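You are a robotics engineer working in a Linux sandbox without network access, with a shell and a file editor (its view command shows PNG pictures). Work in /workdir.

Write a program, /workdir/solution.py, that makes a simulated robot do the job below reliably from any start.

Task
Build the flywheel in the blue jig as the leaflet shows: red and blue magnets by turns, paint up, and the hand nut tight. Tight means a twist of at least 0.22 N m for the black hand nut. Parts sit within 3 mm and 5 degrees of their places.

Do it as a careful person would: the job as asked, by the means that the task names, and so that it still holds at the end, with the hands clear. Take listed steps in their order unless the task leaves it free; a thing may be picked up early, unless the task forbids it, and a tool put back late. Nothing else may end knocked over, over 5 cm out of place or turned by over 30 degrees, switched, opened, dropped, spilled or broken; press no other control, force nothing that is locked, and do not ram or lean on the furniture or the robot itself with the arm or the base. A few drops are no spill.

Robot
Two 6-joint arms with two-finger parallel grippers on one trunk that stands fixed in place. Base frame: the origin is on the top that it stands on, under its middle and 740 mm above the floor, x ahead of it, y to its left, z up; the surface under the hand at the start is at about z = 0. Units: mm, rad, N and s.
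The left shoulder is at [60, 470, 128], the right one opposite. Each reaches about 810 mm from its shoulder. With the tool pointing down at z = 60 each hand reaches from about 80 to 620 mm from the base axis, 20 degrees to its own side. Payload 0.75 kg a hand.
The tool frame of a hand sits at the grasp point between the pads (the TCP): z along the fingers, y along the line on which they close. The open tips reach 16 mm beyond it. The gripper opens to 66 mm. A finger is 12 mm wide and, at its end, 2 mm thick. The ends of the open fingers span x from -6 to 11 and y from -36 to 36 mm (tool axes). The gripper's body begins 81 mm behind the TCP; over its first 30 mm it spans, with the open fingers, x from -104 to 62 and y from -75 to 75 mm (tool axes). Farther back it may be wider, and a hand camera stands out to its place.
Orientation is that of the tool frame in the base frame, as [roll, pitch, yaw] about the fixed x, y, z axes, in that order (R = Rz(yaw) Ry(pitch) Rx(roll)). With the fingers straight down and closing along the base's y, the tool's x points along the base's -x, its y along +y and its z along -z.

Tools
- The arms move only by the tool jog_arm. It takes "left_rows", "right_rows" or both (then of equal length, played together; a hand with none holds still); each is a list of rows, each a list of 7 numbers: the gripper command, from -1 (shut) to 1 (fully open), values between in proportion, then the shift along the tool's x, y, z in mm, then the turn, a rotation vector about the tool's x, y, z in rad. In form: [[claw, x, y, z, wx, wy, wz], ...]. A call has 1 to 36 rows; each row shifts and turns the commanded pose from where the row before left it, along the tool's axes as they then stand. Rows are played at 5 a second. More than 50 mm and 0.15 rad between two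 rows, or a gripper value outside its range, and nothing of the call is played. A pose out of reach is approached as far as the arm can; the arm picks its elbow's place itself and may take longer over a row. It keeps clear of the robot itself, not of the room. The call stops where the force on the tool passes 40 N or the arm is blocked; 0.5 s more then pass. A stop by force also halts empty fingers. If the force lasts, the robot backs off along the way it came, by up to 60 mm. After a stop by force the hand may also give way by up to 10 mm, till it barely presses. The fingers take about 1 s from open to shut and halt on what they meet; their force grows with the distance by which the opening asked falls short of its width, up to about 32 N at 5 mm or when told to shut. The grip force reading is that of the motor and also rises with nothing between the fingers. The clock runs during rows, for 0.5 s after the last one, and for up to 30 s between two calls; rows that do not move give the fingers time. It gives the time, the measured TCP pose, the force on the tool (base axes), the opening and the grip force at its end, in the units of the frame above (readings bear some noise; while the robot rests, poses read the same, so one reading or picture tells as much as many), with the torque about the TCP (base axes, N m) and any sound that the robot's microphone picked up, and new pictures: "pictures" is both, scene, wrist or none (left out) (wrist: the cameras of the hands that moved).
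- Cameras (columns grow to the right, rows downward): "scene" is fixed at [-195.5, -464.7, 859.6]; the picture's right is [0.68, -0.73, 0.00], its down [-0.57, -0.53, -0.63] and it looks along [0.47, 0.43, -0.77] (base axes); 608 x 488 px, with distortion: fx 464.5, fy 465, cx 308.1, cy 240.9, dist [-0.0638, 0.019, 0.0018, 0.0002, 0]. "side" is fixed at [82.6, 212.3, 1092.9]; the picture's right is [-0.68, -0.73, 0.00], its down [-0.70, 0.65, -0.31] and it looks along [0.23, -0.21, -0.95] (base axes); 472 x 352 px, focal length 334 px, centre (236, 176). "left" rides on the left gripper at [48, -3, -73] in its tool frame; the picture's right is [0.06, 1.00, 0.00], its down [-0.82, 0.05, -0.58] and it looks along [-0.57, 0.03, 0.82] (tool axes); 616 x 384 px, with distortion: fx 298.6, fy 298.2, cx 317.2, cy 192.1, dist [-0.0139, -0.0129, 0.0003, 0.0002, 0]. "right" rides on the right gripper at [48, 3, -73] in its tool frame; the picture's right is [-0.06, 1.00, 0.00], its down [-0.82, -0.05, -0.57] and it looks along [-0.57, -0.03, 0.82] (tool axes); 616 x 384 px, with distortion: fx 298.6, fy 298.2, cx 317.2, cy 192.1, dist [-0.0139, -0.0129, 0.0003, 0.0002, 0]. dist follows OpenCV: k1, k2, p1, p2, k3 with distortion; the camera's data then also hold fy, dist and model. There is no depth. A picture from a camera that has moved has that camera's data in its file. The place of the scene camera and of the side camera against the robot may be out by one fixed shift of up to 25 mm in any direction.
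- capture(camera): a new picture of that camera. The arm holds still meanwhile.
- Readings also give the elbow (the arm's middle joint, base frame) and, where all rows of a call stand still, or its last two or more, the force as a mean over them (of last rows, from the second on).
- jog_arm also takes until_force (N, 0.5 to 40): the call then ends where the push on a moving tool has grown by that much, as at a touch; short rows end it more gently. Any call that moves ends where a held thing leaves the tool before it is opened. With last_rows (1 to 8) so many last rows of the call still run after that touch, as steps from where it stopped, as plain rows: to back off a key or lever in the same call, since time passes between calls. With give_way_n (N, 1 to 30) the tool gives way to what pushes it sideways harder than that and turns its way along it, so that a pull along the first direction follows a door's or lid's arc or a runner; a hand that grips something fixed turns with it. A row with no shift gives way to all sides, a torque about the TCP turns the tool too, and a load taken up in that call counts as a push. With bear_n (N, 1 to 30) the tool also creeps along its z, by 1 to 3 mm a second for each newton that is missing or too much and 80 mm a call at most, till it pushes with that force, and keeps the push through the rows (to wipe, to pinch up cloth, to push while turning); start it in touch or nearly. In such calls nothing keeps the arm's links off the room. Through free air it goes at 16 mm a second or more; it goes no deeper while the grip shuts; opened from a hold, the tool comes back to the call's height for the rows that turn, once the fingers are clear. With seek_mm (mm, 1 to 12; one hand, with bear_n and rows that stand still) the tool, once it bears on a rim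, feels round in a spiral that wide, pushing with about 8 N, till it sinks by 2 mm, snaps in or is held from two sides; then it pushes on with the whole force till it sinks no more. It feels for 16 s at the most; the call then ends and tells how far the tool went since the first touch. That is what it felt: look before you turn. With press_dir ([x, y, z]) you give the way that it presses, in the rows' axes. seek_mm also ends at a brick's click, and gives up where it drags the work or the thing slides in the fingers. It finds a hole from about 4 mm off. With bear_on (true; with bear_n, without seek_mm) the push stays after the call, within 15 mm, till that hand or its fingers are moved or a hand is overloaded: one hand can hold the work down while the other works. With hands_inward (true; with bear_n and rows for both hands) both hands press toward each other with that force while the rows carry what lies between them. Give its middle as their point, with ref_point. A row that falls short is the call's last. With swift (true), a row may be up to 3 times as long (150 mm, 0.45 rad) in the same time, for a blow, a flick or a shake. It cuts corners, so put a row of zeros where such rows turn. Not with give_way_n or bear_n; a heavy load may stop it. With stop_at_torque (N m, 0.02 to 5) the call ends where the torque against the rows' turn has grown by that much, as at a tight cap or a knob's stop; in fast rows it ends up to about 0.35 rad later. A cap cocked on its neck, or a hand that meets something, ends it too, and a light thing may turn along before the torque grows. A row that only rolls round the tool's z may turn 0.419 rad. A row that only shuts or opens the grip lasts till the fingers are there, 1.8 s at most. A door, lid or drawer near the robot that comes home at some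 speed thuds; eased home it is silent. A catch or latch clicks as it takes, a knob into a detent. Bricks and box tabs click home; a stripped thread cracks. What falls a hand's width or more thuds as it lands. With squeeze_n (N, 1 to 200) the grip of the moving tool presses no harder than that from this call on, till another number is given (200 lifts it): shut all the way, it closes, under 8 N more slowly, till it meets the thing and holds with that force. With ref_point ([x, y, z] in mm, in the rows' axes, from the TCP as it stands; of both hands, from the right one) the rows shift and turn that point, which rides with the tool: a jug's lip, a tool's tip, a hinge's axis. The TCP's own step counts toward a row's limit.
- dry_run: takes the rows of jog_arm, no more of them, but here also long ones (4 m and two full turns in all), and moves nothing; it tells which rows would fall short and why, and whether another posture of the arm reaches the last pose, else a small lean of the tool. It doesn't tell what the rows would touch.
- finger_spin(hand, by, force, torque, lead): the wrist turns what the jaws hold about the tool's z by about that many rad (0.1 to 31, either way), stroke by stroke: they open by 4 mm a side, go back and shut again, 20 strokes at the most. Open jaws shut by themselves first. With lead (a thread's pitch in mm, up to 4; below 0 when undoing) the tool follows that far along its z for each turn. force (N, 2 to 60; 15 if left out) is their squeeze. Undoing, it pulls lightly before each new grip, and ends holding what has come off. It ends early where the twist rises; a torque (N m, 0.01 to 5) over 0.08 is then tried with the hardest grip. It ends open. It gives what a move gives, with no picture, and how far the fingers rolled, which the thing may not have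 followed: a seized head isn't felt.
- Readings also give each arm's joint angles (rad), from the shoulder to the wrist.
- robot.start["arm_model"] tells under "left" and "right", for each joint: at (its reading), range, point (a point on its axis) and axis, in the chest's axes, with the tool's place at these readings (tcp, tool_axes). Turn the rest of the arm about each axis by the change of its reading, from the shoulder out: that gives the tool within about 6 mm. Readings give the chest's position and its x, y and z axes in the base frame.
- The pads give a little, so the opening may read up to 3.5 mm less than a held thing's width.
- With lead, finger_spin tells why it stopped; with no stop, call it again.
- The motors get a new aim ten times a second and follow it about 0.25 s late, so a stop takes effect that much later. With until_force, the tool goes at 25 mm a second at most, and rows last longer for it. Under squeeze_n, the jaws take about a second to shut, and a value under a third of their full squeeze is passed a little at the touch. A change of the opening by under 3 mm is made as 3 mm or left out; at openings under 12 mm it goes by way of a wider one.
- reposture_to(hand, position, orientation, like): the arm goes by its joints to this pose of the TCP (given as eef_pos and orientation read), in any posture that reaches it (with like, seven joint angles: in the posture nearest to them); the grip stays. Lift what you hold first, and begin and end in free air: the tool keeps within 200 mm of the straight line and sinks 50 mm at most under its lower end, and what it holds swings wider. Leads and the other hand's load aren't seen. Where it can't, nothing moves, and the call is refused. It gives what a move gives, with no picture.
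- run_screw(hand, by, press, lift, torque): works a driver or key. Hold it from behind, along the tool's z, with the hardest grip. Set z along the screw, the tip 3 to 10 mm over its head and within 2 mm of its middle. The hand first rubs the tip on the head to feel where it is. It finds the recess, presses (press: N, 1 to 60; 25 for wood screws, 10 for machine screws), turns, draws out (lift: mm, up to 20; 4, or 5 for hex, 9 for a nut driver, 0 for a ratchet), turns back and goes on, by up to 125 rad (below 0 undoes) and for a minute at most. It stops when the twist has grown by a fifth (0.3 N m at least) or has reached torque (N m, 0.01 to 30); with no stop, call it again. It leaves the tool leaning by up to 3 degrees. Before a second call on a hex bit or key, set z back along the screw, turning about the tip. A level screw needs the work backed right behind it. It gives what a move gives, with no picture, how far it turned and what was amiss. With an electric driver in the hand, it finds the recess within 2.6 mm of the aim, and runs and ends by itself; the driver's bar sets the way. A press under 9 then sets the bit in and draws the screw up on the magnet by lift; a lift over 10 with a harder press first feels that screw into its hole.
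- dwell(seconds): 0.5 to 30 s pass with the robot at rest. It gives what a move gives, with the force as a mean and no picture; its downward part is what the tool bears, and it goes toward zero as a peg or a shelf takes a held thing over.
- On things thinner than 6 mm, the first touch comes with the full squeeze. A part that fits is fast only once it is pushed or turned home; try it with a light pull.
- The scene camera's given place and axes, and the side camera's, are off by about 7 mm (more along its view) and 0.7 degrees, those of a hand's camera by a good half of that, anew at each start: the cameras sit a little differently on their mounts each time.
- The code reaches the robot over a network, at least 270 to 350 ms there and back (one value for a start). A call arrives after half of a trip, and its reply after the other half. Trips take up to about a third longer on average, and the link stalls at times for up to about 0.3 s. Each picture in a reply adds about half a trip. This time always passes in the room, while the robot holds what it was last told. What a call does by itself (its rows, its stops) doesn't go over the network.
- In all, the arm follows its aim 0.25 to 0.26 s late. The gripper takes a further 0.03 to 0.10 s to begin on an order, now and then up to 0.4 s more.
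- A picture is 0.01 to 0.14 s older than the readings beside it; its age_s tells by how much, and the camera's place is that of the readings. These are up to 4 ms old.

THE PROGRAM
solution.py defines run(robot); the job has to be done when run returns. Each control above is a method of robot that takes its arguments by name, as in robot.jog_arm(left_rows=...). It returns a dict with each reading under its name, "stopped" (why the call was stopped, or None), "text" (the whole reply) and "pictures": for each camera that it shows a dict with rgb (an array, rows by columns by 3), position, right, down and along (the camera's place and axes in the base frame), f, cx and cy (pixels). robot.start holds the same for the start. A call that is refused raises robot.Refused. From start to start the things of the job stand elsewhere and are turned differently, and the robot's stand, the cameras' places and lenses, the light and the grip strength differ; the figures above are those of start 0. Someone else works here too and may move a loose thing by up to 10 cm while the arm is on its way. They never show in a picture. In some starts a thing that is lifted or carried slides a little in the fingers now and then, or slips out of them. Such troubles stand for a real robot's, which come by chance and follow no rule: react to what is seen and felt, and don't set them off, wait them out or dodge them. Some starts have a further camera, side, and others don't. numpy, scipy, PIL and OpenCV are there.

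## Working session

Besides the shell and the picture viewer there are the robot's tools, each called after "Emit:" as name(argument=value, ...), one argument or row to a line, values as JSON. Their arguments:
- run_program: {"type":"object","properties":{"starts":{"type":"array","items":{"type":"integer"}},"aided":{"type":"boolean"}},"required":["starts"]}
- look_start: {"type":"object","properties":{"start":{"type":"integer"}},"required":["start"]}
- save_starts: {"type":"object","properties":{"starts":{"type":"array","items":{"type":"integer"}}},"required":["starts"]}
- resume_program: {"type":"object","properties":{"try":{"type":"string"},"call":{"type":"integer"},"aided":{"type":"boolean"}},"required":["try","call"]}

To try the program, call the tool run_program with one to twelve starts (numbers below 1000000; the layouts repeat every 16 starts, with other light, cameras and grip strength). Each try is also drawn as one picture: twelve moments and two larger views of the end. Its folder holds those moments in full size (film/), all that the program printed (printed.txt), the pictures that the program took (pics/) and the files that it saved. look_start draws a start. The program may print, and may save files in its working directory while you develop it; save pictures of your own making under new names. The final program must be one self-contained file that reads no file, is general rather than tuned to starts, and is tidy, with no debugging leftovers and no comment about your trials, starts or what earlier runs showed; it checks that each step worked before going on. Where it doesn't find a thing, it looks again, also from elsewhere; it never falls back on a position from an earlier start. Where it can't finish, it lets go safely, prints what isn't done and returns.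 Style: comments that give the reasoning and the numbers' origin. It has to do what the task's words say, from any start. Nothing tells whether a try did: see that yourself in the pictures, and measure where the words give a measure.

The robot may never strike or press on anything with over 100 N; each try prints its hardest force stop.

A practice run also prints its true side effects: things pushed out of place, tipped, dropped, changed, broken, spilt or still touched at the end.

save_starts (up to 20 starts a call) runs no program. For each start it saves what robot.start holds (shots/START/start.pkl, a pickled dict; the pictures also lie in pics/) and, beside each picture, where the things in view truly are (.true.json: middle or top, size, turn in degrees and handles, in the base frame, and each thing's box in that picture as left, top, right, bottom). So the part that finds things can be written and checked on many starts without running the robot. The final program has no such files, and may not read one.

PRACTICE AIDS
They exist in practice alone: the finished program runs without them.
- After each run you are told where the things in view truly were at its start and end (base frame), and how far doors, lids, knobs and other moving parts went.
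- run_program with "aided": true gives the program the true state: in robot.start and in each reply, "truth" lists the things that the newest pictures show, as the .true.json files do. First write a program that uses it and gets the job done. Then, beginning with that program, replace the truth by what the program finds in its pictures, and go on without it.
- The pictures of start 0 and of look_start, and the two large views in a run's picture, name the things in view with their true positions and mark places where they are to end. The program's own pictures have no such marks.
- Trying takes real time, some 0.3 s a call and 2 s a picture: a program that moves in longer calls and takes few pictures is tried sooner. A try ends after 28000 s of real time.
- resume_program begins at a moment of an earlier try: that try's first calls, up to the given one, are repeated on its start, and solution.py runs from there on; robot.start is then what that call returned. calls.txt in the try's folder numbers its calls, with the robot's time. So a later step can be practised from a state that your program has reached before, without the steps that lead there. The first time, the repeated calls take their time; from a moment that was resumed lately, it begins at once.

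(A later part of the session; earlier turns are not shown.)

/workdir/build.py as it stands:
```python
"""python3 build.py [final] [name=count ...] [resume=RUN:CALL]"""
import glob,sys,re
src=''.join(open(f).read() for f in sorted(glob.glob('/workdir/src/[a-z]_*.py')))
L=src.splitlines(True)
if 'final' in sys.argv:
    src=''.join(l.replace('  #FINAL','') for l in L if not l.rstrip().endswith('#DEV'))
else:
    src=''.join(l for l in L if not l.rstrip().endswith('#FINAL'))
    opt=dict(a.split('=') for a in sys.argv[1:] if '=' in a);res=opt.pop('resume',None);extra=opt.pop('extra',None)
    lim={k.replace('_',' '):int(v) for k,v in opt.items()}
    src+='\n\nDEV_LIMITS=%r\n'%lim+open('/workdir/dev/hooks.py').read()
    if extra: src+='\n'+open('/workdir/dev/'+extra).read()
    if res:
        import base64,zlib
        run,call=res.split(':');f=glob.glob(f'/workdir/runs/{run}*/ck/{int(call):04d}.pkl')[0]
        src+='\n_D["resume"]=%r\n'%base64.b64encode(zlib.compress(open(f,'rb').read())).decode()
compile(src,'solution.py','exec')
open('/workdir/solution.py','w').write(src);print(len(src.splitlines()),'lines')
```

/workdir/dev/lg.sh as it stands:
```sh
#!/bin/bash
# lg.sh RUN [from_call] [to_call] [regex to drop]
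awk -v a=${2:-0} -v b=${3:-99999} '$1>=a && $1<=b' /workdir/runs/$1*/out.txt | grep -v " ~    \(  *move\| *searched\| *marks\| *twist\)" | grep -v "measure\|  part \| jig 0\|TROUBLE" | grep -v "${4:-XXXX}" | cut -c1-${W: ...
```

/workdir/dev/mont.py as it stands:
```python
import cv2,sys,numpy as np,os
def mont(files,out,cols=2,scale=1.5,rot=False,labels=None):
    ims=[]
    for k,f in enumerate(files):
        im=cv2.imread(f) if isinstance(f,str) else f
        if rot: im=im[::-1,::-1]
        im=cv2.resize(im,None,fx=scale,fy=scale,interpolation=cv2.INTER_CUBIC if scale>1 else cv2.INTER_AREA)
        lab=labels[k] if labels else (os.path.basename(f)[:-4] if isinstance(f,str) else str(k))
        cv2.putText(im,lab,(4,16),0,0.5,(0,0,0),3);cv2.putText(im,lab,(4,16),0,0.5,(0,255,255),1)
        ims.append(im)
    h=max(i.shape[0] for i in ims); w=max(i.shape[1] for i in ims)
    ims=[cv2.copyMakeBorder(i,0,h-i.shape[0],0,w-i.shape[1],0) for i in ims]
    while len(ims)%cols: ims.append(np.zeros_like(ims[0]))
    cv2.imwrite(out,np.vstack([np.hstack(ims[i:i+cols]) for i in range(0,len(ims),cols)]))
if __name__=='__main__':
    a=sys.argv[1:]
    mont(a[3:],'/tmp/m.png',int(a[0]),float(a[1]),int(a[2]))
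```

```bash
cd /workdir; cat dev/hooks.py; cat dev/ck.py dev/sn.py
```

```text
# development hooks, appended to the program by build.py
import os, sys, time, pickle, traceback
np.set_printoptions(precision=2, suppress=True, linewidth=200)
_D = dict(t=0., n=0, out=None, snaps=[], truth={}, replay=False, calls=0)
def pose_text(p):
    p = np.asarray(p)
    if p.shape == (4, 4): return "(%.1f %.1f %.1f t%.1f h%.1f)" % (*p[:3, 3], tilt(p) / DEG, heading(p) / DEG)
    return "[%.1f %.1f %.1f|%.1f %.1f %.1f]" % (*p[:3], *p[3:] / DEG)
def log(*a, level=1):
    if _D['out']: print(("%d %.0f" % (_D['calls'], _D['t'])) + (" ~" if level > 1 else ""), *a, file=_D['out'], flush=True)
def snap(tag, sighting, pose):
    if not _D['out'] or _D.get('nosnap'): return
    pic = sighting.picture; k = 2
    im = cv2.resize(pic.rgb[..., ::-1], None, fx=k, fy=k, interpolation=cv2.INTER_CUBIC)
    if pose is not None:
        uv = sighting.drawn(pose, sighting.edges(pose))[0]; uv = (uv[sighting.usable(uv)] + .5) * k - .5
        for u in uv: cv2.circle(im, (int(round(u[0])), int(round(u[1]))), 1, (255, 0, 255), -1)
        if len(uv):
            x0, y0 = np.maximum(uv.min(0) - 50, 0).astype(int); x1, y1 = (uv.max(0) + 50).astype(int); im = im[y0:y1, x0:x1]
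    os.makedirs(_D['dir'] + '/snaps', exist_ok=True)
    cv2.imwrite(_D['dir'] + '/snaps/%04d_%s.jpg' % (_D['calls'], tag.replace(' ', '_')), im[::-1, ::-1], [cv2.IMWRITE_JPEG_QUALITY, 88])
def log_parts(job):
    for p in job.bench.loose: log("  part", p.kind.name, "%.2f" % p.likeness, pose_text(p.pose))
class _Wrap:
    def __init__(s, robot):
        s.robot, s.start, s.Refused = robot, robot.start, robot.Refused
        s.f = None if _D['replay'] else open('replies.pkl', 'wb')
        if s.f: pickle.dump(('start', {}, robot.start), s.f)
    def __getattr__(s, name):
        def call(**kw):
            r = getattr(s.robot, name)(**kw); _D['calls'] += 1; _D['t'] = r.get('time_s', _D['t'])
            if s.f: pickle.dump((name, kw, r), s.f); s.f.flush()
            for t in r.get('truth') or []:
                key = (t['name'], *t['centre'], t.get('tilt'))
                if key not in _D['truth'] and _D['calls'] > 45: log("      truth", t['name'], t['centre'], 'yaw', t.get('yaw'), 'tilt', t.get('tilt'), level=2)
                _D['truth'][key] = 1
            return r
        return call
def dev_wrap(robot):
    if not _D['replay']: _D['out'] = open('out.txt', 'w'); _D['dir'] = '.'
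    _D['c0'] = time.process_time()
    return _Wrap(robot)
def dev_end(job):
    log("END cpu %.0f" % (time.process_time() - _D['c0']))
    import resource
    print("t", _D['t'], "cpu %.0f" % (time.process_time() - _D['c0']), "MB", resource.getrusage(resource.RUSAGE_SELF).ru_maxrss // 1024)
def _state(job):
    c, b = job.rig.calibration, job.bench
    def part(p):
        d = dict(p.__dict__); d['kind'] = p.kind.name; d['hold'] = p.hold and p.kind.holds.index(p.hold); return d
    return dict(calls=_D['calls'], cal=dict(c.__dict__), arms={h: dict(a.__dict__) for h, a in job.rig.arms.items()},
                fixtures=list(b.fixtures), leaflet=b.leaflet, lists={k: [part(p) for p in v] for k, v in b.__dict__.items() if isinstance(v, list)},
                held=job.held and part(job.held), gripped=job.gripped and dict(job.gripped.__dict__),
                job={k: v for k, v in job.__dict__.items() if k not in ('robot', 'rig', 'bench', 'planner', 'held', 'gripped')})
def dev_checkpoint(job, troubled):
    if _D['t'] > DEV_LIMITS.get('time', 1e9): raise Defeat('dev: time')
    if troubled or _D['replay']: return
    os.makedirs('ck', exist_ok=True)
    try: pickle.dump(_state(job), open('ck/%04d.pkl' % _D['calls'], 'wb'))
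    except Exception as e: log('no checkpoint', e)
def dev_load(job, s):
    def part(d):
        k = KINDS[d['kind']]; p = Part(k, None); p.__dict__.update(d); p.kind = k; p.hold = None if d['hold'] is None else k.holds[d['hold']]; return p
    job.rig.calibration.__dict__.update(s['cal']); _D['calls'] = s['calls']
    for h, a in job.rig.arms.items(): a.__dict__.update(s['arms'][h])
    job.bench.fixtures = {n: {'jig': JIG, 'magnet rack': MAGNET_RACK, 'rivet rack': RIVET_RACK}[n] for n in s['fixtures']}
    job.bench.leaflet = s['leaflet']
    for k, v in s['lists'].items(): setattr(job.bench, k, [part(d) for d in v])
    job.held = s['held'] and part(s['held']); job.__dict__.update(s['job'])
    if s.get('gripped'): job.gripped = Fit(None); job.gripped.__dict__.update(s['gripped'])
def dev_resume(job):
    if 'state' in _D: s = _D['state']
    elif 'resume' in _D:
        import base64, zlib
        s = pickle.loads(zlib.decompress(base64.b64decode(_D['resume'])))
    else: return False
    dev_load(job, s); return True
def dev_trouble(trouble):
    log("TROUBLE", trouble); _D['troubles'] = _D.get('troubles', 0) + 1
    if _D['troubles'] > DEV_LIMITS.get('troubles', 12): raise Defeat("dev: too many troubles")
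"""job_at(run, call): job from the newest checkpoint <= call, with the readings and the view of that call"""
from core import *
from replay import records
import os
_log,_snap=log,snap
exec(open('/workdir/dev/hooks.py').read());_D['replay']=True
_R={}
def recs(run):
    if run not in _R: _R.clear();_R[run]=list(records(run))
    return _R[run]
class Fake: pass
def job_at(run,call,ck=None):
    R=recs(run);rb=Fake();rb.start=R[0][2];job=Builder(rb)
    cks=[int(os.path.basename(f)[:4]) for f in glob.glob(f'/workdir/runs/{run}/ck/*.pkl')]
    ck=ck or max([c for c in cks if c<=call] or [min(cks)])
    dev_load(job,pickle.load(open(glob.glob(f'/workdir/runs/{run}/ck/%04d.pkl'%ck)[0],'rb')))
    r=R[call][2];h=next((h for h in SIDE if h+'_rows' in R[call][1]),job.hand);job.hand=h;job.rig.take_in(h,r);job.reply=r;_D['calls']=call
    return job
def pictured(run,a=0,b=10**9): return [i for i,r in enumerate(recs(run)) if a<=i<=b and i and r[2].get('pictures')]
"""sn.py RUN pattern [cols] [size]: montage of snaps"""
import sys,glob,cv2,os,re
from mont import mont
fs=[f for r in sorted(glob.glob(f'/workdir/runs/{sys.argv[1]}')) for f in sorted(glob.glob(r+'/snaps/*.jpg')) if re.search(sys.argv[2],os.path.basename(f))]
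cols=int(sys.argv[3]) if len(sys.argv)>3 else 4;size=int(sys.argv[4]) if len(sys.argv)>4 else 400
ims=[cv2.imread(f) for f in fs][:36]
mont([cv2.resize(i,None,fx=size/max(i.shape[:2]),fy=size/max(i.shape[:2]),interpolation=cv2.INTER_AREA) for i in ims],'/tmp/m.png',cols,1,labels=[f.split('start')[-1].split('/')[0]+':'+os.path.basename(f)[:-4] for f in fs]);print(len(fs))
```

```bash
cd /workdir; W=160 dev/lg.sh 018_start100 43 125 " fit \| jig \|guide\|feel"
```

```text
43 196    check seated 0.39 = 0.49 0.79, 1.00 [0.4 -0.0 0.3|0.6 -0.1 -0.2] proud 0.39 = 0.49 0.79 [0.7 0.4 0.8|0.9 -0.0 -0.2]
43 196 PART hub 0.73 (360.9 160.9 -0.0 t0.0 h84.3) ('left', 0.0)
44 203    plan cost 0.0 lean 0 opening 41 goal 0
46 208    at [-0.6   0.7  -1.06]
47 209    at [ 1.11 -0.92  0.12]
48 210    grip 30.1 of 31.0
49 212 ~       truth flywheel hub [359.0, 159.0, 39.0] yaw -4.0 tilt 0
49 212    deliver ('cost 0.0', '(0.0 0.0 34.0 t0.0 h0.0)')
50 219 ~       truth flywheel hub [320.0, 9.0, 106.0] yaw -93.0 tilt 0
50 219    over [-0.3 -0.9 60.4|-0.0 -0.5 -2.4]
51 221 ~       truth flywheel hub [320.0, 10.0, 75.0] yaw -90.0 tilt 0
51 221    over [0.4 -0.0 30.1|-0.1 0.4 -0.1]
52 224 ~       truth flywheel hub [320.0, 9.0, 67.0] yaw -90.0 tilt 0
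52 224    depth 22.1 [0.0 -0.9 22.0|0.1 0.0 0.0]
53 226 ~       truth flywheel hub [321.0, 9.0, 76.0] yaw -90.0 tilt 0
53 226    over [0.7 -0.8 30.9|-0.0 -0.2 0.0]
54 228 ~       truth flywheel hub [320.0, 10.0, 64.0] yaw -90.0 tilt 0
54 228    depth 19.4 [0.5 -0.1 19.3|0.1 -0.1 -0.1]
55 230 ~       truth flywheel hub [320.0, 10.0, 46.0] yaw -90.0 tilt 0
55 230    sink to 0.0
55 230    depth 1.6 [-0.1 0.4 1.0|-0.8 0.2 -0.2]
56 232 ~       truth flywheel cup [321.0, 10.0, 47.0] yaw 90.0 tilt 0
58 237    check seated 0.60 = 0.77 0.78, 1.00 [-0.1 0.3 0.2|-0.5 0.1 -0.2] proud 0.60 = 0.77 0.78 [-0.1 0.3 0.3|-0.7 0.2 -0.2]
58 237 PART rivet 0.70 (479.3 -290.1 -0.0 t0.0 h0.0) ('right', 1.4)
61 252    marks [0.34 0.29 0.22 0.22]
61 252    plan cost 1.4 lean 10 opening 21 goal 22
63 260    at [ 0.25  0.17 -0.07]
63 260    at [ 0.25  0.17 -0.07]
64 261 ~       truth steel rivet [474.0, -294.0, 11.0] yaw 154.0 tilt 1
64 261    grip 9.6 of 11.0
65 263 ~       truth steel rivet [472.0, -294.0, 39.0] yaw 154.0 tilt 1
65 263    deliver ('cost 2.0', '(0.0 27.0 22.0 t0.0 h60.0)')
66 269 ~       truth steel rivet [320.0, 40.0, 66.0] yaw -145.0 tilt 1
66 269    over [0.0 2.2 34.4|-0.3 -0.6 0.1]
67 271 ~       truth steel rivet [320.0, 39.0, 54.0] yaw -146.0 tilt 1
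67 271    over [-0.1 1.1 22.0|0.6 0.9 -0.2]
68 273 ~       truth steel rivet [320.0, 37.0, 44.0] yaw -145.0 tilt 1
68 273    depth 11.9 [-0.6 -0.6 11.9|-0.6 -0.1 0.2]
69 275 ~       truth steel rivet [321.0, 37.0, 38.0] yaw -145.0 tilt 1
69 275    sink to 5.0
69 275    depth 5.5 [0.1 -0.9 5.5|-0.6 -0.1 0.1]
70 277 ~       truth steel rivet [321.0, 37.0, 33.0] yaw -141.0 tilt 0
72 283    check seated 0.45 = 0.67 0.67, 1.00 [0.3 0.4 0.2|-0.0 0.0 -0.1] proud 0.48 = 0.68 0.71 [-1.7 -1.0 2.2|-0.5 1.8 -0.1]
72 283 PART rivet 0.66 (178.5 54.1 -0.0 t0.0 h0.0) ('right', 0.9)
74 294 ~       truth steel rivet [165.0, 40.0, 4.0] yaw -70.0 tilt 80
74 294    marks [0.1  0.1  0.12 0.1 ]
74 294 SEARCH rivet [178.47  54.13  11.  ] 120
76 299   found rivet 0.55 (177.0 46.8 2.3 t80.0 h-144.0)
78 309    marks [0.46 0.43 0.4  0.4 ]
78 309 PART rivet 1.46 (176.6 47.6 1.8 t79.3 h-147.2) ('left', 0.2)
81 326    marks [0.15 0.15 0.32 0.3 ]
81 326    plan cost 0.2 lean 2 opening 21 goal (144.4 -9.6 2.3 t80.0 h100.0)
83 333    at [ 0.44  0.9  -1.34]
84 334    at [ 0.34  0.16 -0.05]
85 336    grip 9.6 of 11.0
86 338 ~       truth steel rivet [164.0, 42.0, 31.0] yaw -69.0 tilt 80
86 338    deliver None
87 345 ~       truth steel rivet [140.0, -2.0, 22.0] yaw 180.0 tilt 81
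88 347 ~       truth steel rivet [140.0, -1.0, 6.0] yaw -179.0 tilt 81
88 347    put down [0.6 0.1 -0.2|0.1 -0.1 0.1]
89 349 ~       truth steel rivet [139.0, 0.0, 4.0] yaw 178.0 tilt 80
90 351 PART rivet 2.00 (145.0 -9.5 2.3 t80.0 h100.0) ('right', 8.5)
93 367    marks [0.34 0.31 0.29 0.29]
93 367    plan cost 8.4 lean 30 opening 21 goal (127.9 -44.1 0.0 t0.0 h-160.0)
95 376    at [-1.82 -4.63 -1.02]
95 376 trouble: the fingers met something
96 378 PART rivet 1.34 (144.1 -10.4 1.7 t79.3 h101.6) ('right', 10.2)
98 386    marks [0.33 0.32 0.37 0.36]
98 386    plan cost 10.4 lean 30 opening 21 goal (127.9 -44.1 0.0 t0.0 h-160.0)
100 395    at [ 0.43 -2.09 -1.29]
101 396    at [ 0.08 -1.38 -1.  ]
102 398 ~       truth steel rivet [139.0, -1.0, 4.0] yaw 180.0 tilt 80
102 398    grip 9.3 of 11.0
103 400 ~       truth steel rivet [139.0, -1.0, 33.0] yaw -180.0 tilt 80
103 400    deliver ('cost 5.4', 'spot (127.9 -44.1 0.0 t0.0 h-160.0)')
104 408 ~       truth steel rivet [128.0, -44.0, 25.0] yaw -123.0 tilt 1
106 411 ~       truth steel rivet [125.0, -43.0, 11.0] yaw -123.0 tilt 3
106 411    put down [-0.6 2.0 0.2|0.6 -0.2 -0.1]
107 413 ~       truth steel rivet [126.0, -43.0, 11.0] yaw -122.0 tilt 3
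108 414 ~       truth steel rivet [125.0, -42.0, 11.0] yaw -122.0 tilt 1
108 414 PART rivet 2.00 (127.3 -42.1 0.0 t0.0 h-160.0) ('right', 1.0)
110 427    marks [0.53 0.44 0.22 0.21]
110 427    plan cost 1.0 lean 0 opening 21 goal 10
112 437    at [ 0.35 -1.12 -0.27]
112 437    at [ 0.35 -1.12 -0.27]
113 438 ~       truth steel rivet [125.0, -42.0, 11.0] yaw -122.0 tilt 4
113 438    grip 9.6 of 11.0
114 440 ~       truth steel rivet [125.0, -42.0, 39.0] yaw -122.0 tilt 4
114 440    deliver ('cost 2.4', '(-0.0 -27.0 22.0 t0.0 h60.0)')
115 446 ~       truth steel rivet [319.0, -15.0, 67.0] yaw -62.0 tilt 1
115 446    over [-0.8 2.2 35.4|1.6 0.3 0.3]
116 448 ~       truth steel rivet [321.0, -17.0, 54.0] yaw -62.0 tilt 1
116 448    over [0.8 -0.6 21.5|-1.9 0.1 0.3]
117 450 ~       truth steel rivet [319.0, -17.0, 44.0] yaw -62.0 tilt 1
117 450 ~       truth steel rivet [321.0, 38.0, 33.0] yaw -141.0 tilt 0
117 450    depth 11.5 [-0.8 1.1 11.4|0.3 -0.7 0.0]
118 452 ~       truth steel rivet [321.0, -16.0, 39.0] yaw -62.0 tilt 0
118 452    sink to 5.0
118 452    depth 5.8 [0.5 -0.5 5.8|-0.1 -0.7 0.0]
119 454 ~       truth steel rivet [320.0, -17.0, 33.0] yaw -63.0 tilt 0
121 459    check seated 0.53 = 0.78 0.68, 1.00 [0.2 -0.2 -0.1|0.1 0.0 -0.4] proud 0.59 = 0.80 0.74 [0.5 -1.4 2.2|2.5 -1.0 -0.4]
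121 459 PART rivet 0.65 (271.0 -141.2 5.0 t0.0 h0.0) ('right', 1.4)
122 463    plan cost 1.6 lean 10 opening 21 goal 21
124 468    at [-0.14  0.1  -0.5 ]
124 468    at [-0.14  0.1  -0.5 ]
125 469 ~       truth steel rivet [268.0, -144.0, 16.0] yaw -160.0 tilt 1
125 469    grip 9.6 of 11.0
```

```bash
cd /workdir; W=160 dev/lg.sh 018_start100 125 190 " fit \| jig \|feel\|  at \|marks"
```

```text
125 469 ~       truth steel rivet [268.0, -144.0, 16.0] yaw -160.0 tilt 1
125 469    grip 9.6 of 11.0
126 471 ~       truth steel rivet [267.0, -145.0, 44.0] yaw -160.0 tilt 1
126 471    deliver ('cost 2.2', '(23.4 13.5 22.0 t0.0 h-15.0)')
127 478 ~       truth steel rivet [345.0, 24.0, 69.0] yaw -174.0 tilt 1
127 478    guide 0.71 0.50 [0.1 0.2 0.2|-0.0 -0.0 -0.2]
127 478    over [0.6 -0.2 36.1|0.2 0.2 -0.2]
128 481 ~       truth steel rivet [345.0, 24.0, 55.0] yaw -174.0 tilt 1
128 481    guide 0.65 0.54 [0.1 0.2 0.2|-0.0 -0.0 -0.3]
128 481    over [0.7 0.2 23.0|-0.2 -0.1 0.2]
129 483 ~       truth steel rivet [320.0, -16.0, 33.0] yaw -63.0 tilt 0
129 483 ~       truth steel rivet [343.0, 25.0, 46.0] yaw -174.0 tilt 1
129 483    depth 13.8 [-0.5 0.9 13.7|0.5 -0.2 -0.0]
130 484 ~       truth steel rivet [321.0, -16.0, 33.0] yaw -63.0 tilt 0
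130 484 ~       truth steel rivet [344.0, 24.0, 39.0] yaw -173.0 tilt 3
130 484 ~       truth steel rivet [320.0, 38.0, 33.0] yaw -140.0 tilt 0
130 484    sink to 5.0
130 484    depth 6.3 [0.2 1.1 6.2|-0.5 0.3 0.0]
131 486 ~       truth steel rivet [344.0, 23.0, 33.0] yaw -165.0 tilt 0
133 496    check seated 0.79 = 0.90 0.88, 1.00 [0.4 -0.3 -0.3|0.1 0.1 -0.3] proud 0.79 = 0.90 0.89 [0.9 -1.1 1.4|1.4 0.7 -0.3]
133 496 PART rivet 0.64 (291.7 -387.8 -0.0 t0.0 h0.0) ('right', 0.9)
135 508    plan cost 1.0 lean 0 opening 21 goal 13
138 516 ~       truth steel rivet [285.0, -389.0, 11.0] yaw -160.0 tilt 1
138 516    grip 9.6 of 11.0
139 518 ~       truth steel rivet [284.0, -389.0, 37.0] yaw -160.0 tilt 1
139 518    deliver ('cost 1.4', '(-23.4 -13.5 22.0 t0.0 h45.0)')
140 524 ~       truth steel rivet [297.0, -2.0, 68.0] yaw -115.0 tilt 1
140 524    guide 0.72 0.39 [0.2 0.3 0.2|0.0 -0.0 0.1]
140 524    over [0.3 1.2 35.6|0.6 -0.6 -0.5]
141 526 ~       truth steel rivet [297.0, -3.0, 56.0] yaw -114.0 tilt 0
141 526    guide 0.70 0.35 [0.3 0.5 0.0|0.0 0.0 0.0]
141 526    over [-0.2 -0.1 23.5|-0.5 1.0 0.1]
142 528 ~       truth steel rivet [297.0, -3.0, 45.0] yaw -114.0 tilt 1
142 528    depth 11.4 [0.3 -0.5 11.4|-0.2 -0.3 -0.1]
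143 530 ~       truth steel rivet [297.0, -4.0, 37.0] yaw -114.0 tilt 1
143 530    sink to 4.0
143 530    depth 3.8 [-0.4 -0.5 3.7|-0.2 -0.5 -0.0]
144 531 ~       truth steel rivet [297.0, -3.0, 33.0] yaw -111.0 tilt 0
146 537    check seated 0.40 = 0.70 0.58, 1.00 [-0.1 0.4 -0.2|0.0 -0.1 0.0] proud 0.45 = 0.72 0.63 [-0.8 -0.3 1.8|0.7 -3.1 0.0]
146 537 PART rivet 0.52 (547.9 -338.6 -0.0 t0.0 h0.0) ('right', 1.0)
148 548    plan cost 1.1 lean 0 opening 21 goal 2
151 556 ~       truth steel rivet [543.0, -342.0, 11.0] yaw -112.0 tilt 0
151 556    grip 9.3 of 11.0
152 558 ~       truth steel rivet [542.0, -342.0, 38.0] yaw -112.0 tilt 0
152 558    deliver ('cost 2.3', '(-23.4 13.5 22.0 t0.0 h165.0)')
153 566 ~       truth steel rivet [294.0, -44.0, 91.0] yaw 43.0 tilt 0
154 569 ~       truth steel rivet [297.0, 25.0, 67.0] yaw 67.0 tilt 1
154 569    guide 0.84 0.67 [0.3 0.4 0.2|-0.0 0.0 0.2]
154 569    over [-0.1 0.9 34.8|0.8 -0.1 -0.4]
155 571 ~       truth steel rivet [298.0, 24.0, 56.0] yaw 67.0 tilt 0
155 571    guide 0.75 0.66 [0.3 0.3 0.3|-0.0 0.0 0.3]
155 571    over [1.1 0.2 24.2|-0.3 -0.3 -0.1]
156 573 ~       truth steel rivet [297.0, 24.0, 45.0] yaw 67.0 tilt 0
156 573    depth 12.9 [-0.5 -0.4 12.8|-0.6 -0.1 -0.1]
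157 575 ~       truth steel rivet [297.0, 24.0, 37.0] yaw 67.0 tilt 1
157 575    sink to 5.0
157 575    depth 5.2 [-0.7 -0.1 5.2|0.0 0.4 0.1]
158 577 ~       truth steel rivet [297.0, 24.0, 33.0] yaw 58.0 tilt 0
160 582    check seated 0.72 = 0.85 0.85, 1.00 [0.4 0.3 0.0|0.0 0.0 0.3] proud 0.71 = 0.85 0.84 [1.2 -1.3 2.4|1.1 -0.6 0.3]
160 582 PART rivet 0.45 (579.8 -373.9 -0.0 t0.0 h0.0) ('right', 1.0)
162 594    plan cost 1.1 lean 0 opening 21 goal 23
165 604 ~       truth steel rivet [574.0, -377.0, 11.0] yaw -26.0 tilt 1
165 604    grip 9.6 of 11.0
166 606 ~       truth steel rivet [572.0, -377.0, 39.0] yaw -26.0 tilt 1
166 606    deliver ('cost 2.2', '(23.4 -13.5 22.0 t0.0 h-30.0)')
167 613 ~       truth steel rivet [347.0, -3.0, 67.0] yaw -56.0 tilt 1
167 613    guide 0.75 0.61 [0.1 0.3 0.1|0.0 0.0 -0.1]
167 613    over [2.8 0.3 34.2|0.4 -0.9 0.5]
168 615 ~       truth steel rivet [345.0, -4.0, 56.0] yaw -56.0 tilt 1
168 615    guide 0.73 0.64 [0.1 0.3 0.1|-0.0 0.0 -0.1]
168 615    over [0.7 -0.9 23.3|-0.4 0.4 0.3]
169 617 ~       truth steel rivet [344.0, -3.0, 45.0] yaw -57.0 tilt 1
169 617    depth 12.1 [0.0 -0.3 12.0|-0.2 0.8 -0.1]
170 619 ~       truth steel rivet [344.0, -3.0, 37.0] yaw -56.0 tilt 1
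170 619    sink to 4.5
170 619    depth 4.3 [-0.0 0.1 4.3|0.0 0.4 -0.1]
171 620 ~       truth steel rivet [344.0, -3.0, 33.0] yaw -61.0 tilt 0
173 628    check seated 0.54 = 0.78 0.70, 1.00 [0.6 0.1 0.1|0.0 0.0 -0.0] proud 0.54 = 0.77 0.70 [-0.5 -1.5 2.1|0.1 0.4 -0.0]
173 628 PART cage 0.58 (229.9 429.4 -0.0 t0.0 h5.6) ('left', 1.8)
175 636    plan cost 1.9 lean 0 opening 12 goal 0
179 644    grip 1.6 of 2.0
180 646 ~       truth magnet cage [232.0, 428.0, 40.0] yaw -37.0 tilt 0
180 646    deliver ('cost 1.8', '(0.0 0.0 34.0 t0.0 h0.0)')
181 653 ~       truth magnet cage [322.0, 10.0, 92.0] yaw -41.0 tilt 1
181 653    guide 0.61 0.60 [0.4 -0.2 0.2|0.0 -0.0 -0.3]
181 653    over [1.6 0.4 46.1|0.2 -0.1 -1.6]
182 655 ~       truth magnet cage [321.0, 9.0, 79.0] yaw -40.0 tilt 0
182 655    guide 0.61 0.50 [0.2 -0.3 0.2|0.0 0.0 -0.3]
182 655    over [0.2 0.3 33.5|0.1 0.0 -0.3]
183 658 ~       truth magnet cage [321.0, 10.0, 71.0] yaw -39.0 tilt 0
183 658    depth 25.9 [0.2 0.7 25.5|-0.4 -0.3 0.2]
184 660 ~       truth magnet cage [321.0, 9.0, 53.0] yaw -39.0 tilt 0
184 660    sink to 6.0
184 660    depth 7.6 [0.2 0.6 7.1|0.0 -0.5 1.1]
185 662 ~       truth magnet cage [321.0, 10.0, 47.0] yaw -39.0 tilt 0
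187 667    check seated 0.26 = 0.47 0.54, 1.00 [0.4 0.4 0.6|-0.3 -0.2 -0.2] proud 0.26 = 0.45 0.57 [0.5 0.3 1.3|-0.7 -0.7 -0.6]
187 667 PART red magnet 0.67 (355.4 -149.1 5.0 t0.0 h0.0) ('right', 1.4)
189 677    plan cost 1.4 lean 0 opening 16.2 goal 3
```

```bash
cd /workdir; awk '$1>=172' runs/018_start100/out.txt | grep "truth steel rivet\|truth flywheel" | cut -c1-140 | head -40; W=160 dev/lg.sh 018_start100 187 222 " fit \| jig \|marks"
```

```text
296 973 ~       truth steel rivet [304.0, -18.0, 43.0] yaw -180.0 tilt 78
296 973 ~       truth steel rivet [291.0, -4.0, 44.0] yaw 43.0 tilt 47
296 973 ~       truth steel rivet [343.0, 23.0, 33.0] yaw 165.0 tilt 0
296 973 ~       truth steel rivet [320.0, 36.0, 33.0] yaw 0.0 tilt 0
296 973 ~       truth steel rivet [343.0, -4.0, 33.0] yaw -21.0 tilt 0
296 973 ~       truth steel rivet [292.0, 17.0, 43.0] yaw 3.0 tilt 77
297 975 ~       truth steel rivet [291.0, -4.0, 44.0] yaw 43.0 tilt 48
310 1008 ~       truth steel rivet [307.0, -18.0, 43.0] yaw -174.0 tilt 79
310 1008 ~       truth steel rivet [295.0, -4.0, 44.0] yaw 30.0 tilt 29
310 1008 ~       truth steel rivet [343.0, 24.0, 33.0] yaw 141.0 tilt 0
310 1008 ~       truth steel rivet [320.0, 37.0, 33.0] yaw 7.0 tilt 0
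310 1008 ~       truth steel rivet [293.0, 16.0, 43.0] yaw 12.0 tilt 77
339 1104 ~       truth steel rivet [307.0, -19.0, 43.0] yaw -174.0 tilt 79
187 667    check seated 0.26 = 0.47 0.54, 1.00 [0.4 0.4 0.6|-0.3 -0.2 -0.2] proud 0.26 = 0.45 0.57 [0.5 0.3 1.3|-0.7 -0.7 -0.6]
187 667 PART red magnet 0.67 (355.4 -149.1 5.0 t0.0 h0.0) ('right', 1.4)
189 677    plan cost 1.4 lean 0 opening 16.2 goal 3
191 681    at [-0.15 -1.03 -0.05]
191 681    at [-0.15 -1.03 -0.05]
192 683    grip 5.0 of 6.2
193 685 ~       truth red magnet [350.0, -152.0, 45.0] yaw -1.0 tilt 0
193 685    feel 0.75 1.00 [0.0 -0.2 0.0|0.4 0.3 0.9] *
193 685    deliver ('cost 2.2', '(-0.0 -48.4 35.5 t0.0 h-90.0)')
194 691 ~       truth red magnet [320.0, -38.0, 89.0] yaw -90.0 tilt 0
194 691    feel 0.71 1.00 [0.3 -0.0 -0.2|0.2 1.1 0.3] 
194 691    guide 0.59 0.32 [0.4 0.1 0.2|0.0 -0.0 -1.0]
194 691    over [-0.7 -0.8 42.5|-0.5 1.4 1.0]
195 693 ~       truth red magnet [322.0, -36.0, 80.0] yaw -91.0 tilt 2
195 693    feel 0.75 1.00 [-0.3 0.0 0.2|-0.3 -1.3 0.1] 
195 693    guide 0.54 0.30 [0.4 0.1 0.2|0.0 -0.0 -1.3]
195 693    over [1.9 1.1 33.1|0.4 -1.3 0.1]
196 696 ~       truth red magnet [320.0, -36.0, 72.0] yaw -91.0 tilt 1
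196 696    feel 0.73 1.00 [0.0 0.0 -0.0|0.2 -0.3 0.1] 
196 696    depth 25.5 [-0.9 0.0 25.3|0.5 -0.0 -0.0]
197 698 ~       truth red magnet [321.0, -36.0, 71.0] yaw -90.0 tilt 5
197 698    sink to 13.5
197 698    feel 0.67 1.00 [0.3 -0.1 -0.2|0.8 0.8 -0.4] 
197 698    depth 23.7 [-1.6 0.9 23.6|-0.5 0.1 0.3]
198 700 ~       truth red magnet [322.0, -35.0, 71.0] yaw -90.0 tilt 6
198 700    sink to 13.5
198 700    feel 0.71 1.00 [1.0 0.0 -1.2|0.0 6.9 -0.5] *
198 700    depth 25.9 [-2.3 -0.3 24.1|-6.2 1.1 0.3]
199 702 ~       truth red magnet [319.0, -35.0, 83.0] yaw -91.0 tilt 7
199 702    feel 0.70 1.00 [0.5 -0.1 -0.2|0.7 2.0 -0.4] 
199 702    guide 0.55 0.31 [0.4 0.2 0.3|0.0 0.0 -1.6]
199 702    over [-1.1 1.4 35.2|-0.6 1.8 0.6]
200 704 ~       truth red magnet [319.0, -36.0, 72.0] yaw -92.0 tilt 5
200 704    feel 0.72 1.00 [0.8 0.1 -1.2|-0.5 5.8 0.1] *
200 704    depth 26.8 [-0.8 -1.8 25.2|-5.7 0.8 -0.1]
201 706 ~       truth red magnet [320.0, -35.0, 71.0] yaw -90.0 tilt 5
201 706    sink to 13.5
201 706    feel 0.62 1.00 [0.0 -0.1 -0.0|0.1 -0.1 -0.3] 
201 706    depth 23.6 [-1.8 -0.5 23.4|0.6 0.7 -0.1]
202 708 ~       truth magnet cage [321.0, 11.0, 47.0] yaw -39.0 tilt 0
202 708 ~       truth red magnet [320.0, -35.0, 71.0] yaw -90.0 tilt 6
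202 708    sink to 13.5
202 708    feel 0.63 1.00 [0.1 -0.1 -0.0|0.2 0.0 -0.3] 
202 708    depth 23.3 [-1.7 -0.2 23.1|0.5 1.0 0.0]
203 711 ~       truth red magnet [319.0, -38.0, 83.0] yaw -92.0 tilt 6
203 711    feel 0.69 1.00 [0.6 0.1 -0.9|-0.5 6.1 -0.1] *
203 711    guide 0.58 0.33 [0.3 0.3 0.2|-0.0 0.0 -1.5]
203 711    over [-2.1 -0.6 36.3|0.8 6.0 0.3]
204 713 ~       truth red magnet [319.0, -36.0, 81.0] yaw -92.0 tilt 0
204 713    feel 0.72 1.00 [0.1 -0.0 -0.1|0.1 0.1 0.0] 
204 713    guide 0.56 0.33 [0.4 0.3 0.3|-0.0 0.0 -1.3]
204 713    over [-0.7 0.4 34.0|-0.1 0.3 -0.2]
205 716 ~       truth red magnet [320.0, -37.0, 72.0] yaw -92.0 tilt 0
205 716    feel 0.66 1.00 [0.0 0.0 -0.2|-0.1 -0.2 -0.1] 
205 716    depth 25.5 [-0.1 -0.3 25.4|0.3 0.1 0.2]
206 718 ~       truth red magnet [321.0, -35.0, 72.0] yaw -89.0 tilt 2
206 718    sink to 15.0
206 718    feel 0.76 1.00 [0.2 -0.1 -0.4|-0.3 2.1 -1.1] 
206 718    depth 25.2 [-2.0 -0.2 24.7|-1.7 0.8 1.4]
207 720 ~       truth red magnet [321.0, -35.0, 71.0] yaw -89.0 tilt 3
207 720    sink to 15.0
207 720    feel 0.72 1.00 [0.2 -0.1 -0.3|-0.3 2.7 -1.0] 
207 720    depth 25.2 [-2.4 -0.0 24.5|-2.3 1.0 1.5]
208 722 ~       truth magnet cage [320.0, 9.0, 57.0] yaw -41.0 tilt 1
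208 722 ~       truth red magnet [319.0, -36.0, 82.0] yaw -91.0 tilt 3
208 722    feel 0.75 1.00 [0.2 -0.0 -0.1|-0.5 2.6 -0.6] 
208 722    guide 0.19 0.31 [0.4 0.1 -0.2|-0.0 -0.0 -2.4]
208 722    over [-0.9 0.8 35.0|0.3 2.8 1.0]
209 724 ~       truth magnet cage [320.0, 10.0, 47.0] yaw -41.0 tilt 0
209 724 ~       truth red magnet [319.0, -37.0, 80.0] yaw -92.0 tilt 0
209 724    feel 0.72 1.00 [0.1 -0.0 -0.1|0.2 0.2 0.1] 
209 724    guide 0.57 0.35 [0.3 0.0 0.3|0.0 -0.0 -0.6]
209 724    over [-0.9 0.1 33.6|-0.1 0.5 -0.9]
210 726 ~       truth red magnet [321.0, -38.0, 72.0] yaw -91.0 tilt 1
210 726    feel 0.69 1.00 [-0.1 0.0 0.1|-0.2 -0.4 0.1] 
210 726    depth 25.1 [0.3 0.6 24.9|0.6 0.4 -0.1]
211 728 ~       truth red magnet [322.0, -37.0, 64.0] yaw -91.0 tilt 0
211 728    sink to 15.5
211 728    feel 0.57 1.00 [-0.2 0.1 0.1|-0.4 -2.5 0.1] 
211 728    depth 17.5 [-0.1 0.9 16.9|2.3 0.6 -0.2]
212 730 ~       truth red magnet [323.0, -37.0, 48.0] yaw -86.0 tilt 0
214 734    check seated 0.28 = 0.43 0.65, 1.00 [-0.5 -0.1 -0.1|-0.0 -0.1 -0.8] proud 0.39 = 0.53 0.75 [1.1 -0.5 2.9|-1.5 0.5 4.0]
217 741 ~       truth red magnet [323.0, -37.0, 48.0] yaw -86.0 tilt 2
217 741    pressed to 1.2 of -2.1
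218 743    pressed to 1.2 of -3.5
220 752    check seated 0.33 = 0.51 0.64, 1.00 [-0.2 -0.0 -0.0|0.0 0.0 -0.0] proud 0.22 = 0.39 0.55 [1.9 0.4 3.7|0.6 -1.1 -1.6]
220 752 PART red magnet 0.61 (204.7 -66.7 -0.0 t0.0 h172.8) ('right', 1.3)
221 758    plan cost 1.4 lean 0 opening 16.2 goal 2
```

```bash
cd /workdir; W=140 dev/lg.sh 018_start100 228 300 " fit \| jig \|marks\|  at \|feel"
```

```text
228 775 ~       truth red magnet [273.0, 10.0, 82.0] yaw -180.0 tilt 0
228 775    guide 0.72 0.36 [0.1 0.0 0.2|0.0 -0.0 0.6]
228 775    over [0.2 0.9 34.7|-0.0 -0.2 -0.7]
229 778 ~       truth red magnet [273.0, 10.0, 71.0] yaw -179.0 tilt 0
229 778    depth 23.7 [0.6 -0.1 23.6|-0.4 -0.8 0.1]
230 780 ~       truth red magnet [273.0, 11.0, 60.0] yaw -180.0 tilt 0
230 780 ~       truth red magnet [320.0, -37.0, 48.0] yaw -89.0 tilt 0
230 780    sink to 12.5
230 780    depth 13.5 [-0.5 -1.7 13.3|-0.8 0.3 0.6]
231 781 ~       truth red magnet [273.0, 11.0, 48.0] yaw 179.0 tilt 0
233 786    check seated 0.33 = 0.51 0.66, 1.00 [-0.2 -1.0 -0.3|0.1 -0.0 1.8] proud 0.45 = 0.58 0.78 [0.5 -1.2 2.6|0.1 -1.7 -1.1]
233 786 PART red magnet 0.51 (169.2 -137.6 -0.0 t0.0 h172.8) ('right', 2.0)
234 790    plan cost 2.0 lean 10 opening 16.2 goal 0
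238 797 ~       truth red magnet [167.0, -139.0, 12.0] yaw 168.0 tilt 1
238 797    grip 5.0 of 6.2
239 799 ~       truth red magnet [166.0, -139.0, 40.0] yaw 169.0 tilt 1
239 799    deliver ('cost 1.8', '(48.4 0.0 35.5 t0.0 h0.0)')
240 807 ~       truth red magnet [323.0, -32.0, 91.0] yaw 15.0 tilt 2
241 810 ~       truth red magnet [367.0, 11.0, 88.0] yaw 1.0 tilt 0
241 810    guide 0.69 0.51 [0.1 0.3 0.1|0.0 -0.0 0.7]
241 810    over [0.0 0.5 40.9|0.1 -0.2 0.6]
242 812 ~       truth red magnet [369.0, 11.0, 83.0] yaw 0.0 tilt 0
242 812    guide 0.72 0.50 [0.2 0.5 0.1|0.0 -0.0 0.8]
242 812    over [1.6 1.2 36.1|0.5 -0.5 -0.0]
243 814 ~       truth red magnet [368.0, 11.0, 73.0] yaw 0.0 tilt 1
243 814    depth 25.6 [0.3 0.6 25.5|0.3 -0.3 0.4]
244 816 ~       truth red magnet [368.0, 10.0, 61.0] yaw -1.0 tilt 0
244 816    sink to 12.5
244 816    depth 13.9 [0.3 -0.2 13.8|-0.4 0.9 0.6]
245 818 ~       truth red magnet [368.0, 10.0, 48.0] yaw 1.0 tilt 0
247 825    check seated 0.56 = 0.69 0.82, 1.00 [0.6 0.7 0.5|0.0 0.0 1.3] proud 0.59 = 0.71 0.83 [-1.2 1.3 2.3|0.5 0.7 1.8]
247 825 PART red magnet 0.48 (423.2 -148.2 -0.0 t0.0 h-144.0) ('right', 3.0)
249 836    plan cost 3.0 lean 20 opening 16.2 goal 0
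253 845 ~       truth red magnet [415.0, -147.0, 17.0] yaw -148.0 tilt 1
253 845    grip 5.0 of 6.2
254 847 ~       truth red magnet [414.0, -148.0, 46.0] yaw -148.0 tilt 1
254 847    deliver ('cost 1.7', '(0.0 48.4 35.5 t0.0 h90.0)')
255 856 ~       truth red magnet [365.0, -17.0, 102.0] yaw 13.0 tilt 21
256 861 ~       truth red magnet [321.0, 59.0, 94.0] yaw 90.0 tilt 0
256 861    guide 0.68 0.49 [0.2 0.5 0.4|-0.0 0.0 0.6]
256 861    over [1.1 1.9 46.5|-0.1 -0.4 0.2]
257 863 ~       truth red magnet [319.0, 57.0, 78.0] yaw 91.0 tilt 0
257 863    guide 0.70 0.45 [0.2 0.5 0.4|-0.0 0.0 0.5]
257 863    over [-0.8 -0.2 30.3|0.1 0.0 0.5]
258 865 ~       truth red magnet [320.0, 58.0, 83.0] yaw 90.0 tilt 0
258 865    guide 0.69 0.47 [0.2 0.5 0.4|-0.0 0.0 0.5]
258 865    over [0.6 1.0 35.4|-0.0 0.0 -0.1]
259 868 ~       truth red magnet [367.0, 10.0, 48.0] yaw 1.0 tilt 0
259 868 ~       truth red magnet [320.0, 57.0, 66.0] yaw 90.0 tilt 0
259 868    depth 19.2 [-0.1 0.4 19.1|0.5 0.2 -0.4]
260 869 ~       truth red magnet [273.0, 10.0, 48.0] yaw 180.0 tilt 0
260 869 ~       truth red magnet [320.0, 57.0, 59.0] yaw 90.0 tilt 0
260 869    sink to 12.0
260 869    depth 12.2 [0.1 0.2 12.1|-0.0 -0.3 -0.3]
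261 872 ~       truth red magnet [320.0, 56.0, 48.0] yaw 89.0 tilt 0
263 881    check seated 0.61 = 0.78 0.78, 1.00 [-0.0 0.3 -0.0|0.1 0.0 -0.4] proud 0.62 = 0.76 0.82 [0.4 -0.6 1.6|1.4 -0.9 -1.2]
263 881 PART blue magnet 0.73 (314.2 -205.0 5.0 t0.0 h0.0) ('right', 1.4)
264 885    plan cost 1.4 lean 0 opening 16.2 goal 3
268 892 ~       truth blue magnet [308.0, -208.0, 17.0] yaw 1.0 tilt 0
268 892    grip 5.0 of 6.2
269 894 ~       truth blue magnet [308.0, -209.0, 44.0] yaw 1.0 tilt 0
269 894    deliver ('cost 1.5', '(34.2 -34.2 35.5 t0.0 h-45.0)')
270 901 ~       truth blue magnet [355.0, -22.0, 88.0] yaw -45.0 tilt 1
270 901    guide 0.61 0.34 [0.1 0.3 0.7|0.0 0.0 0.3]
270 901    over [0.5 0.8 43.1|0.3 -0.0 0.5]
271 903 ~       truth blue magnet [355.0, -23.0, 81.0] yaw -45.0 tilt 0
271 903    guide 0.68 0.31 [-0.1 0.1 0.5|0.0 0.0 0.9]
271 903    over [1.0 -0.3 36.2|-0.3 -0.4 -0.6]
272 905 ~       truth red magnet [368.0, 11.0, 48.0] yaw 3.0 tilt 0
272 905 ~       truth blue magnet [354.0, -22.0, 67.0] yaw -45.0 tilt 1
272 905 ~       truth red magnet [321.0, -37.0, 48.0] yaw -88.0 tilt 0
272 905 ~       truth red magnet [320.0, 57.0, 48.0] yaw 90.0 tilt 0
272 905    depth 22.0 [-0.1 0.1 21.9|0.5 0.2 -0.1]
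273 907 ~       truth blue magnet [353.0, -23.0, 57.0] yaw -45.0 tilt 1
273 907    sink to 12.5
273 907    depth 13.0 [-0.2 0.7 12.4|2.1 -0.3 0.4]
274 908 ~       truth red magnet [367.0, 11.0, 48.0] yaw 2.0 tilt 0
274 908 ~       truth blue magnet [353.0, -23.0, 48.0] yaw -44.0 tilt 0
276 915    check seated 0.54 = 0.66 0.82, 1.00 [0.5 0.6 0.1|0.1 -0.1 1.0] proud 0.60 = 0.70 0.86 [-0.5 -0.4 1.9|0.5 -0.5 1.0]
276 915 PART blue magnet 0.69 (246.9 -263.6 -0.0 t0.0 h28.8) ('right', 1.6)
277 920    plan cost 1.6 lean 0 opening 16.2 goal 2
280 926 ~       truth blue magnet [242.0, -266.0, 12.0] yaw 29.0 tilt 1
280 926    grip 5.0 of 6.2
281 928 ~       truth blue magnet [240.0, -267.0, 39.0] yaw 29.0 tilt 1
281 928    deliver ('cost 1.5', 'spot (174.1 -59.1 0.0 t0.0 h-20.0)')
282 932 ~       truth blue magnet [172.0, -59.0, 27.0] yaw -21.0 tilt 0
283 934 ~       truth blue magnet [171.0, -60.0, 12.0] yaw -21.0 tilt 0
283 934    put down [1.0 -0.7 0.8|-0.0 -0.0 -0.1]
285 938 PART blue magnet 2.00 (175.2 -59.8 0.0 t0.0 h-20.0) ('right', 1.5)
287 946    plan cost 1.5 lean 0 opening 16.2 goal 2
290 954 ~       truth blue magnet [172.0, -60.0, 12.0] yaw -21.0 tilt 1
290 954    grip 5.0 of 6.2
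291 956 ~       truth blue magnet [172.0, -61.0, 40.0] yaw -21.0 tilt 1
291 956    deliver ('cost 2.3', '(-34.2 -34.2 35.5 t0.0 h-135.0)')
292 964 ~       truth blue magnet [288.0, -26.0, 89.0] yaw -134.0 tilt 0
292 964    guide 0.74 0.33 [-0.1 0.3 0.6|0.0 -0.0 1.6]
292 964    over [0.3 -1.6 42.1|-0.1 0.9 -0.8]
293 966 ~       truth blue magnet [288.0, -22.0, 83.0] yaw -134.0 tilt 1
293 966    guide 0.75 0.31 [-0.1 0.4 0.5|0.0 -0.0 1.7]
293 966    over [0.9 2.1 35.8|0.9 -1.3 -0.3]
294 968 ~       truth blue magnet [287.0, -23.0, 71.0] yaw -133.0 tilt 0
294 968    depth 23.9 [-0.9 -1.4 23.8|0.2 -0.1 0.5]
295 971 ~       truth blue magnet [287.0, -23.0, 60.0] yaw -135.0 tilt 0
295 971    sink to 13.5
295 971    depth 12.7 [-0.8 -0.1 12.6|-0.0 -0.2 0.2]
296 973 ~       truth steel rivet [304.0, -18.0, 43.0] yaw -180.0 tilt 78
296 973 ~       truth steel rivet [291.0, -4.0, 44.0] yaw 43.0 tilt 47
296 973 ~       truth steel rivet [343.0, 23.0, 33.0] yaw 165.0 tilt 0
296 973 ~       truth steel rivet [320.0, 36.0, 33.0] yaw 0.0 tilt 0
296 973 ~       truth steel rivet [343.0, -4.0, 33.0] yaw -21.0 tilt 0
296 973 ~       truth steel rivet [292.0, 17.0, 43.0] yaw 3.0 tilt 77
296 973 ~       truth blue magnet [287.0, -23.0, 48.0] yaw -136.0 tilt 0
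296 973 ~       truth blue magnet [353.0, -22.0, 48.0] yaw -45.0 tilt 0
296 973 ~       truth red magnet [319.0, -37.0, 48.0] yaw -89.0 tilt 0
296 973 ~       truth red magnet [319.0, 57.0, 48.0] yaw 92.0 tilt 0
297 975 ~       truth steel rivet [291.0, -4.0, 44.0] yaw 43.0 tilt 48
298 978    check seated 0.46 = 0.63 0.73, 1.00 [1.0 -0.1 -0.2|-0.1 -0.0 -0.3] proud 0.38 = 0.57 0.66 [1.6 -0.5 3.1|-0.9 -0.7 3.0]
298 978 PART blue magnet 0.68 (355.8 -205.2 5.0 t0.0 h0.0) ('right', 2.0)
299 982    plan cost 2.0 lean 10 opening 16.2 goal 1
```

```bash
cd /workdir/dev; export OMP_NUM_THREADS=1; cat pic.py; python3 sn.py 018_start100 '^0(18[7-9]|19|2[0-9]).*_jig' 6 300
```

```text
"""pic.py RUN n1,n2,.. [cols] [scale] [x0 y0 x1 y1]: recorded hand pictures"""
from replay import *
from mont import mont
ns=[int(x) for x in sys.argv[2].split(',')];ims=[];lab=[]
for n,(name,kw,r) in enumerate(records(sys.argv[1])):
    if n in ns:
        for k,p in (r.get('pictures') or {}).items():
            im=p['rgb'][::-1,::-1,::-1]
            if len(sys.argv)>5: a=[int(x) for x in sys.argv[5:9]];im=im[a[1]:a[3],a[0]:a[2]]
            ims.append(im.copy());lab.append(f'{n} {k}')
mont(ims,'/tmp/m.png',int(sys.argv[3]) if len(sys.argv)>3 else 2,float(sys.argv[4]) if len(sys.argv)>4 else 1.3,labels=lab)
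27
```

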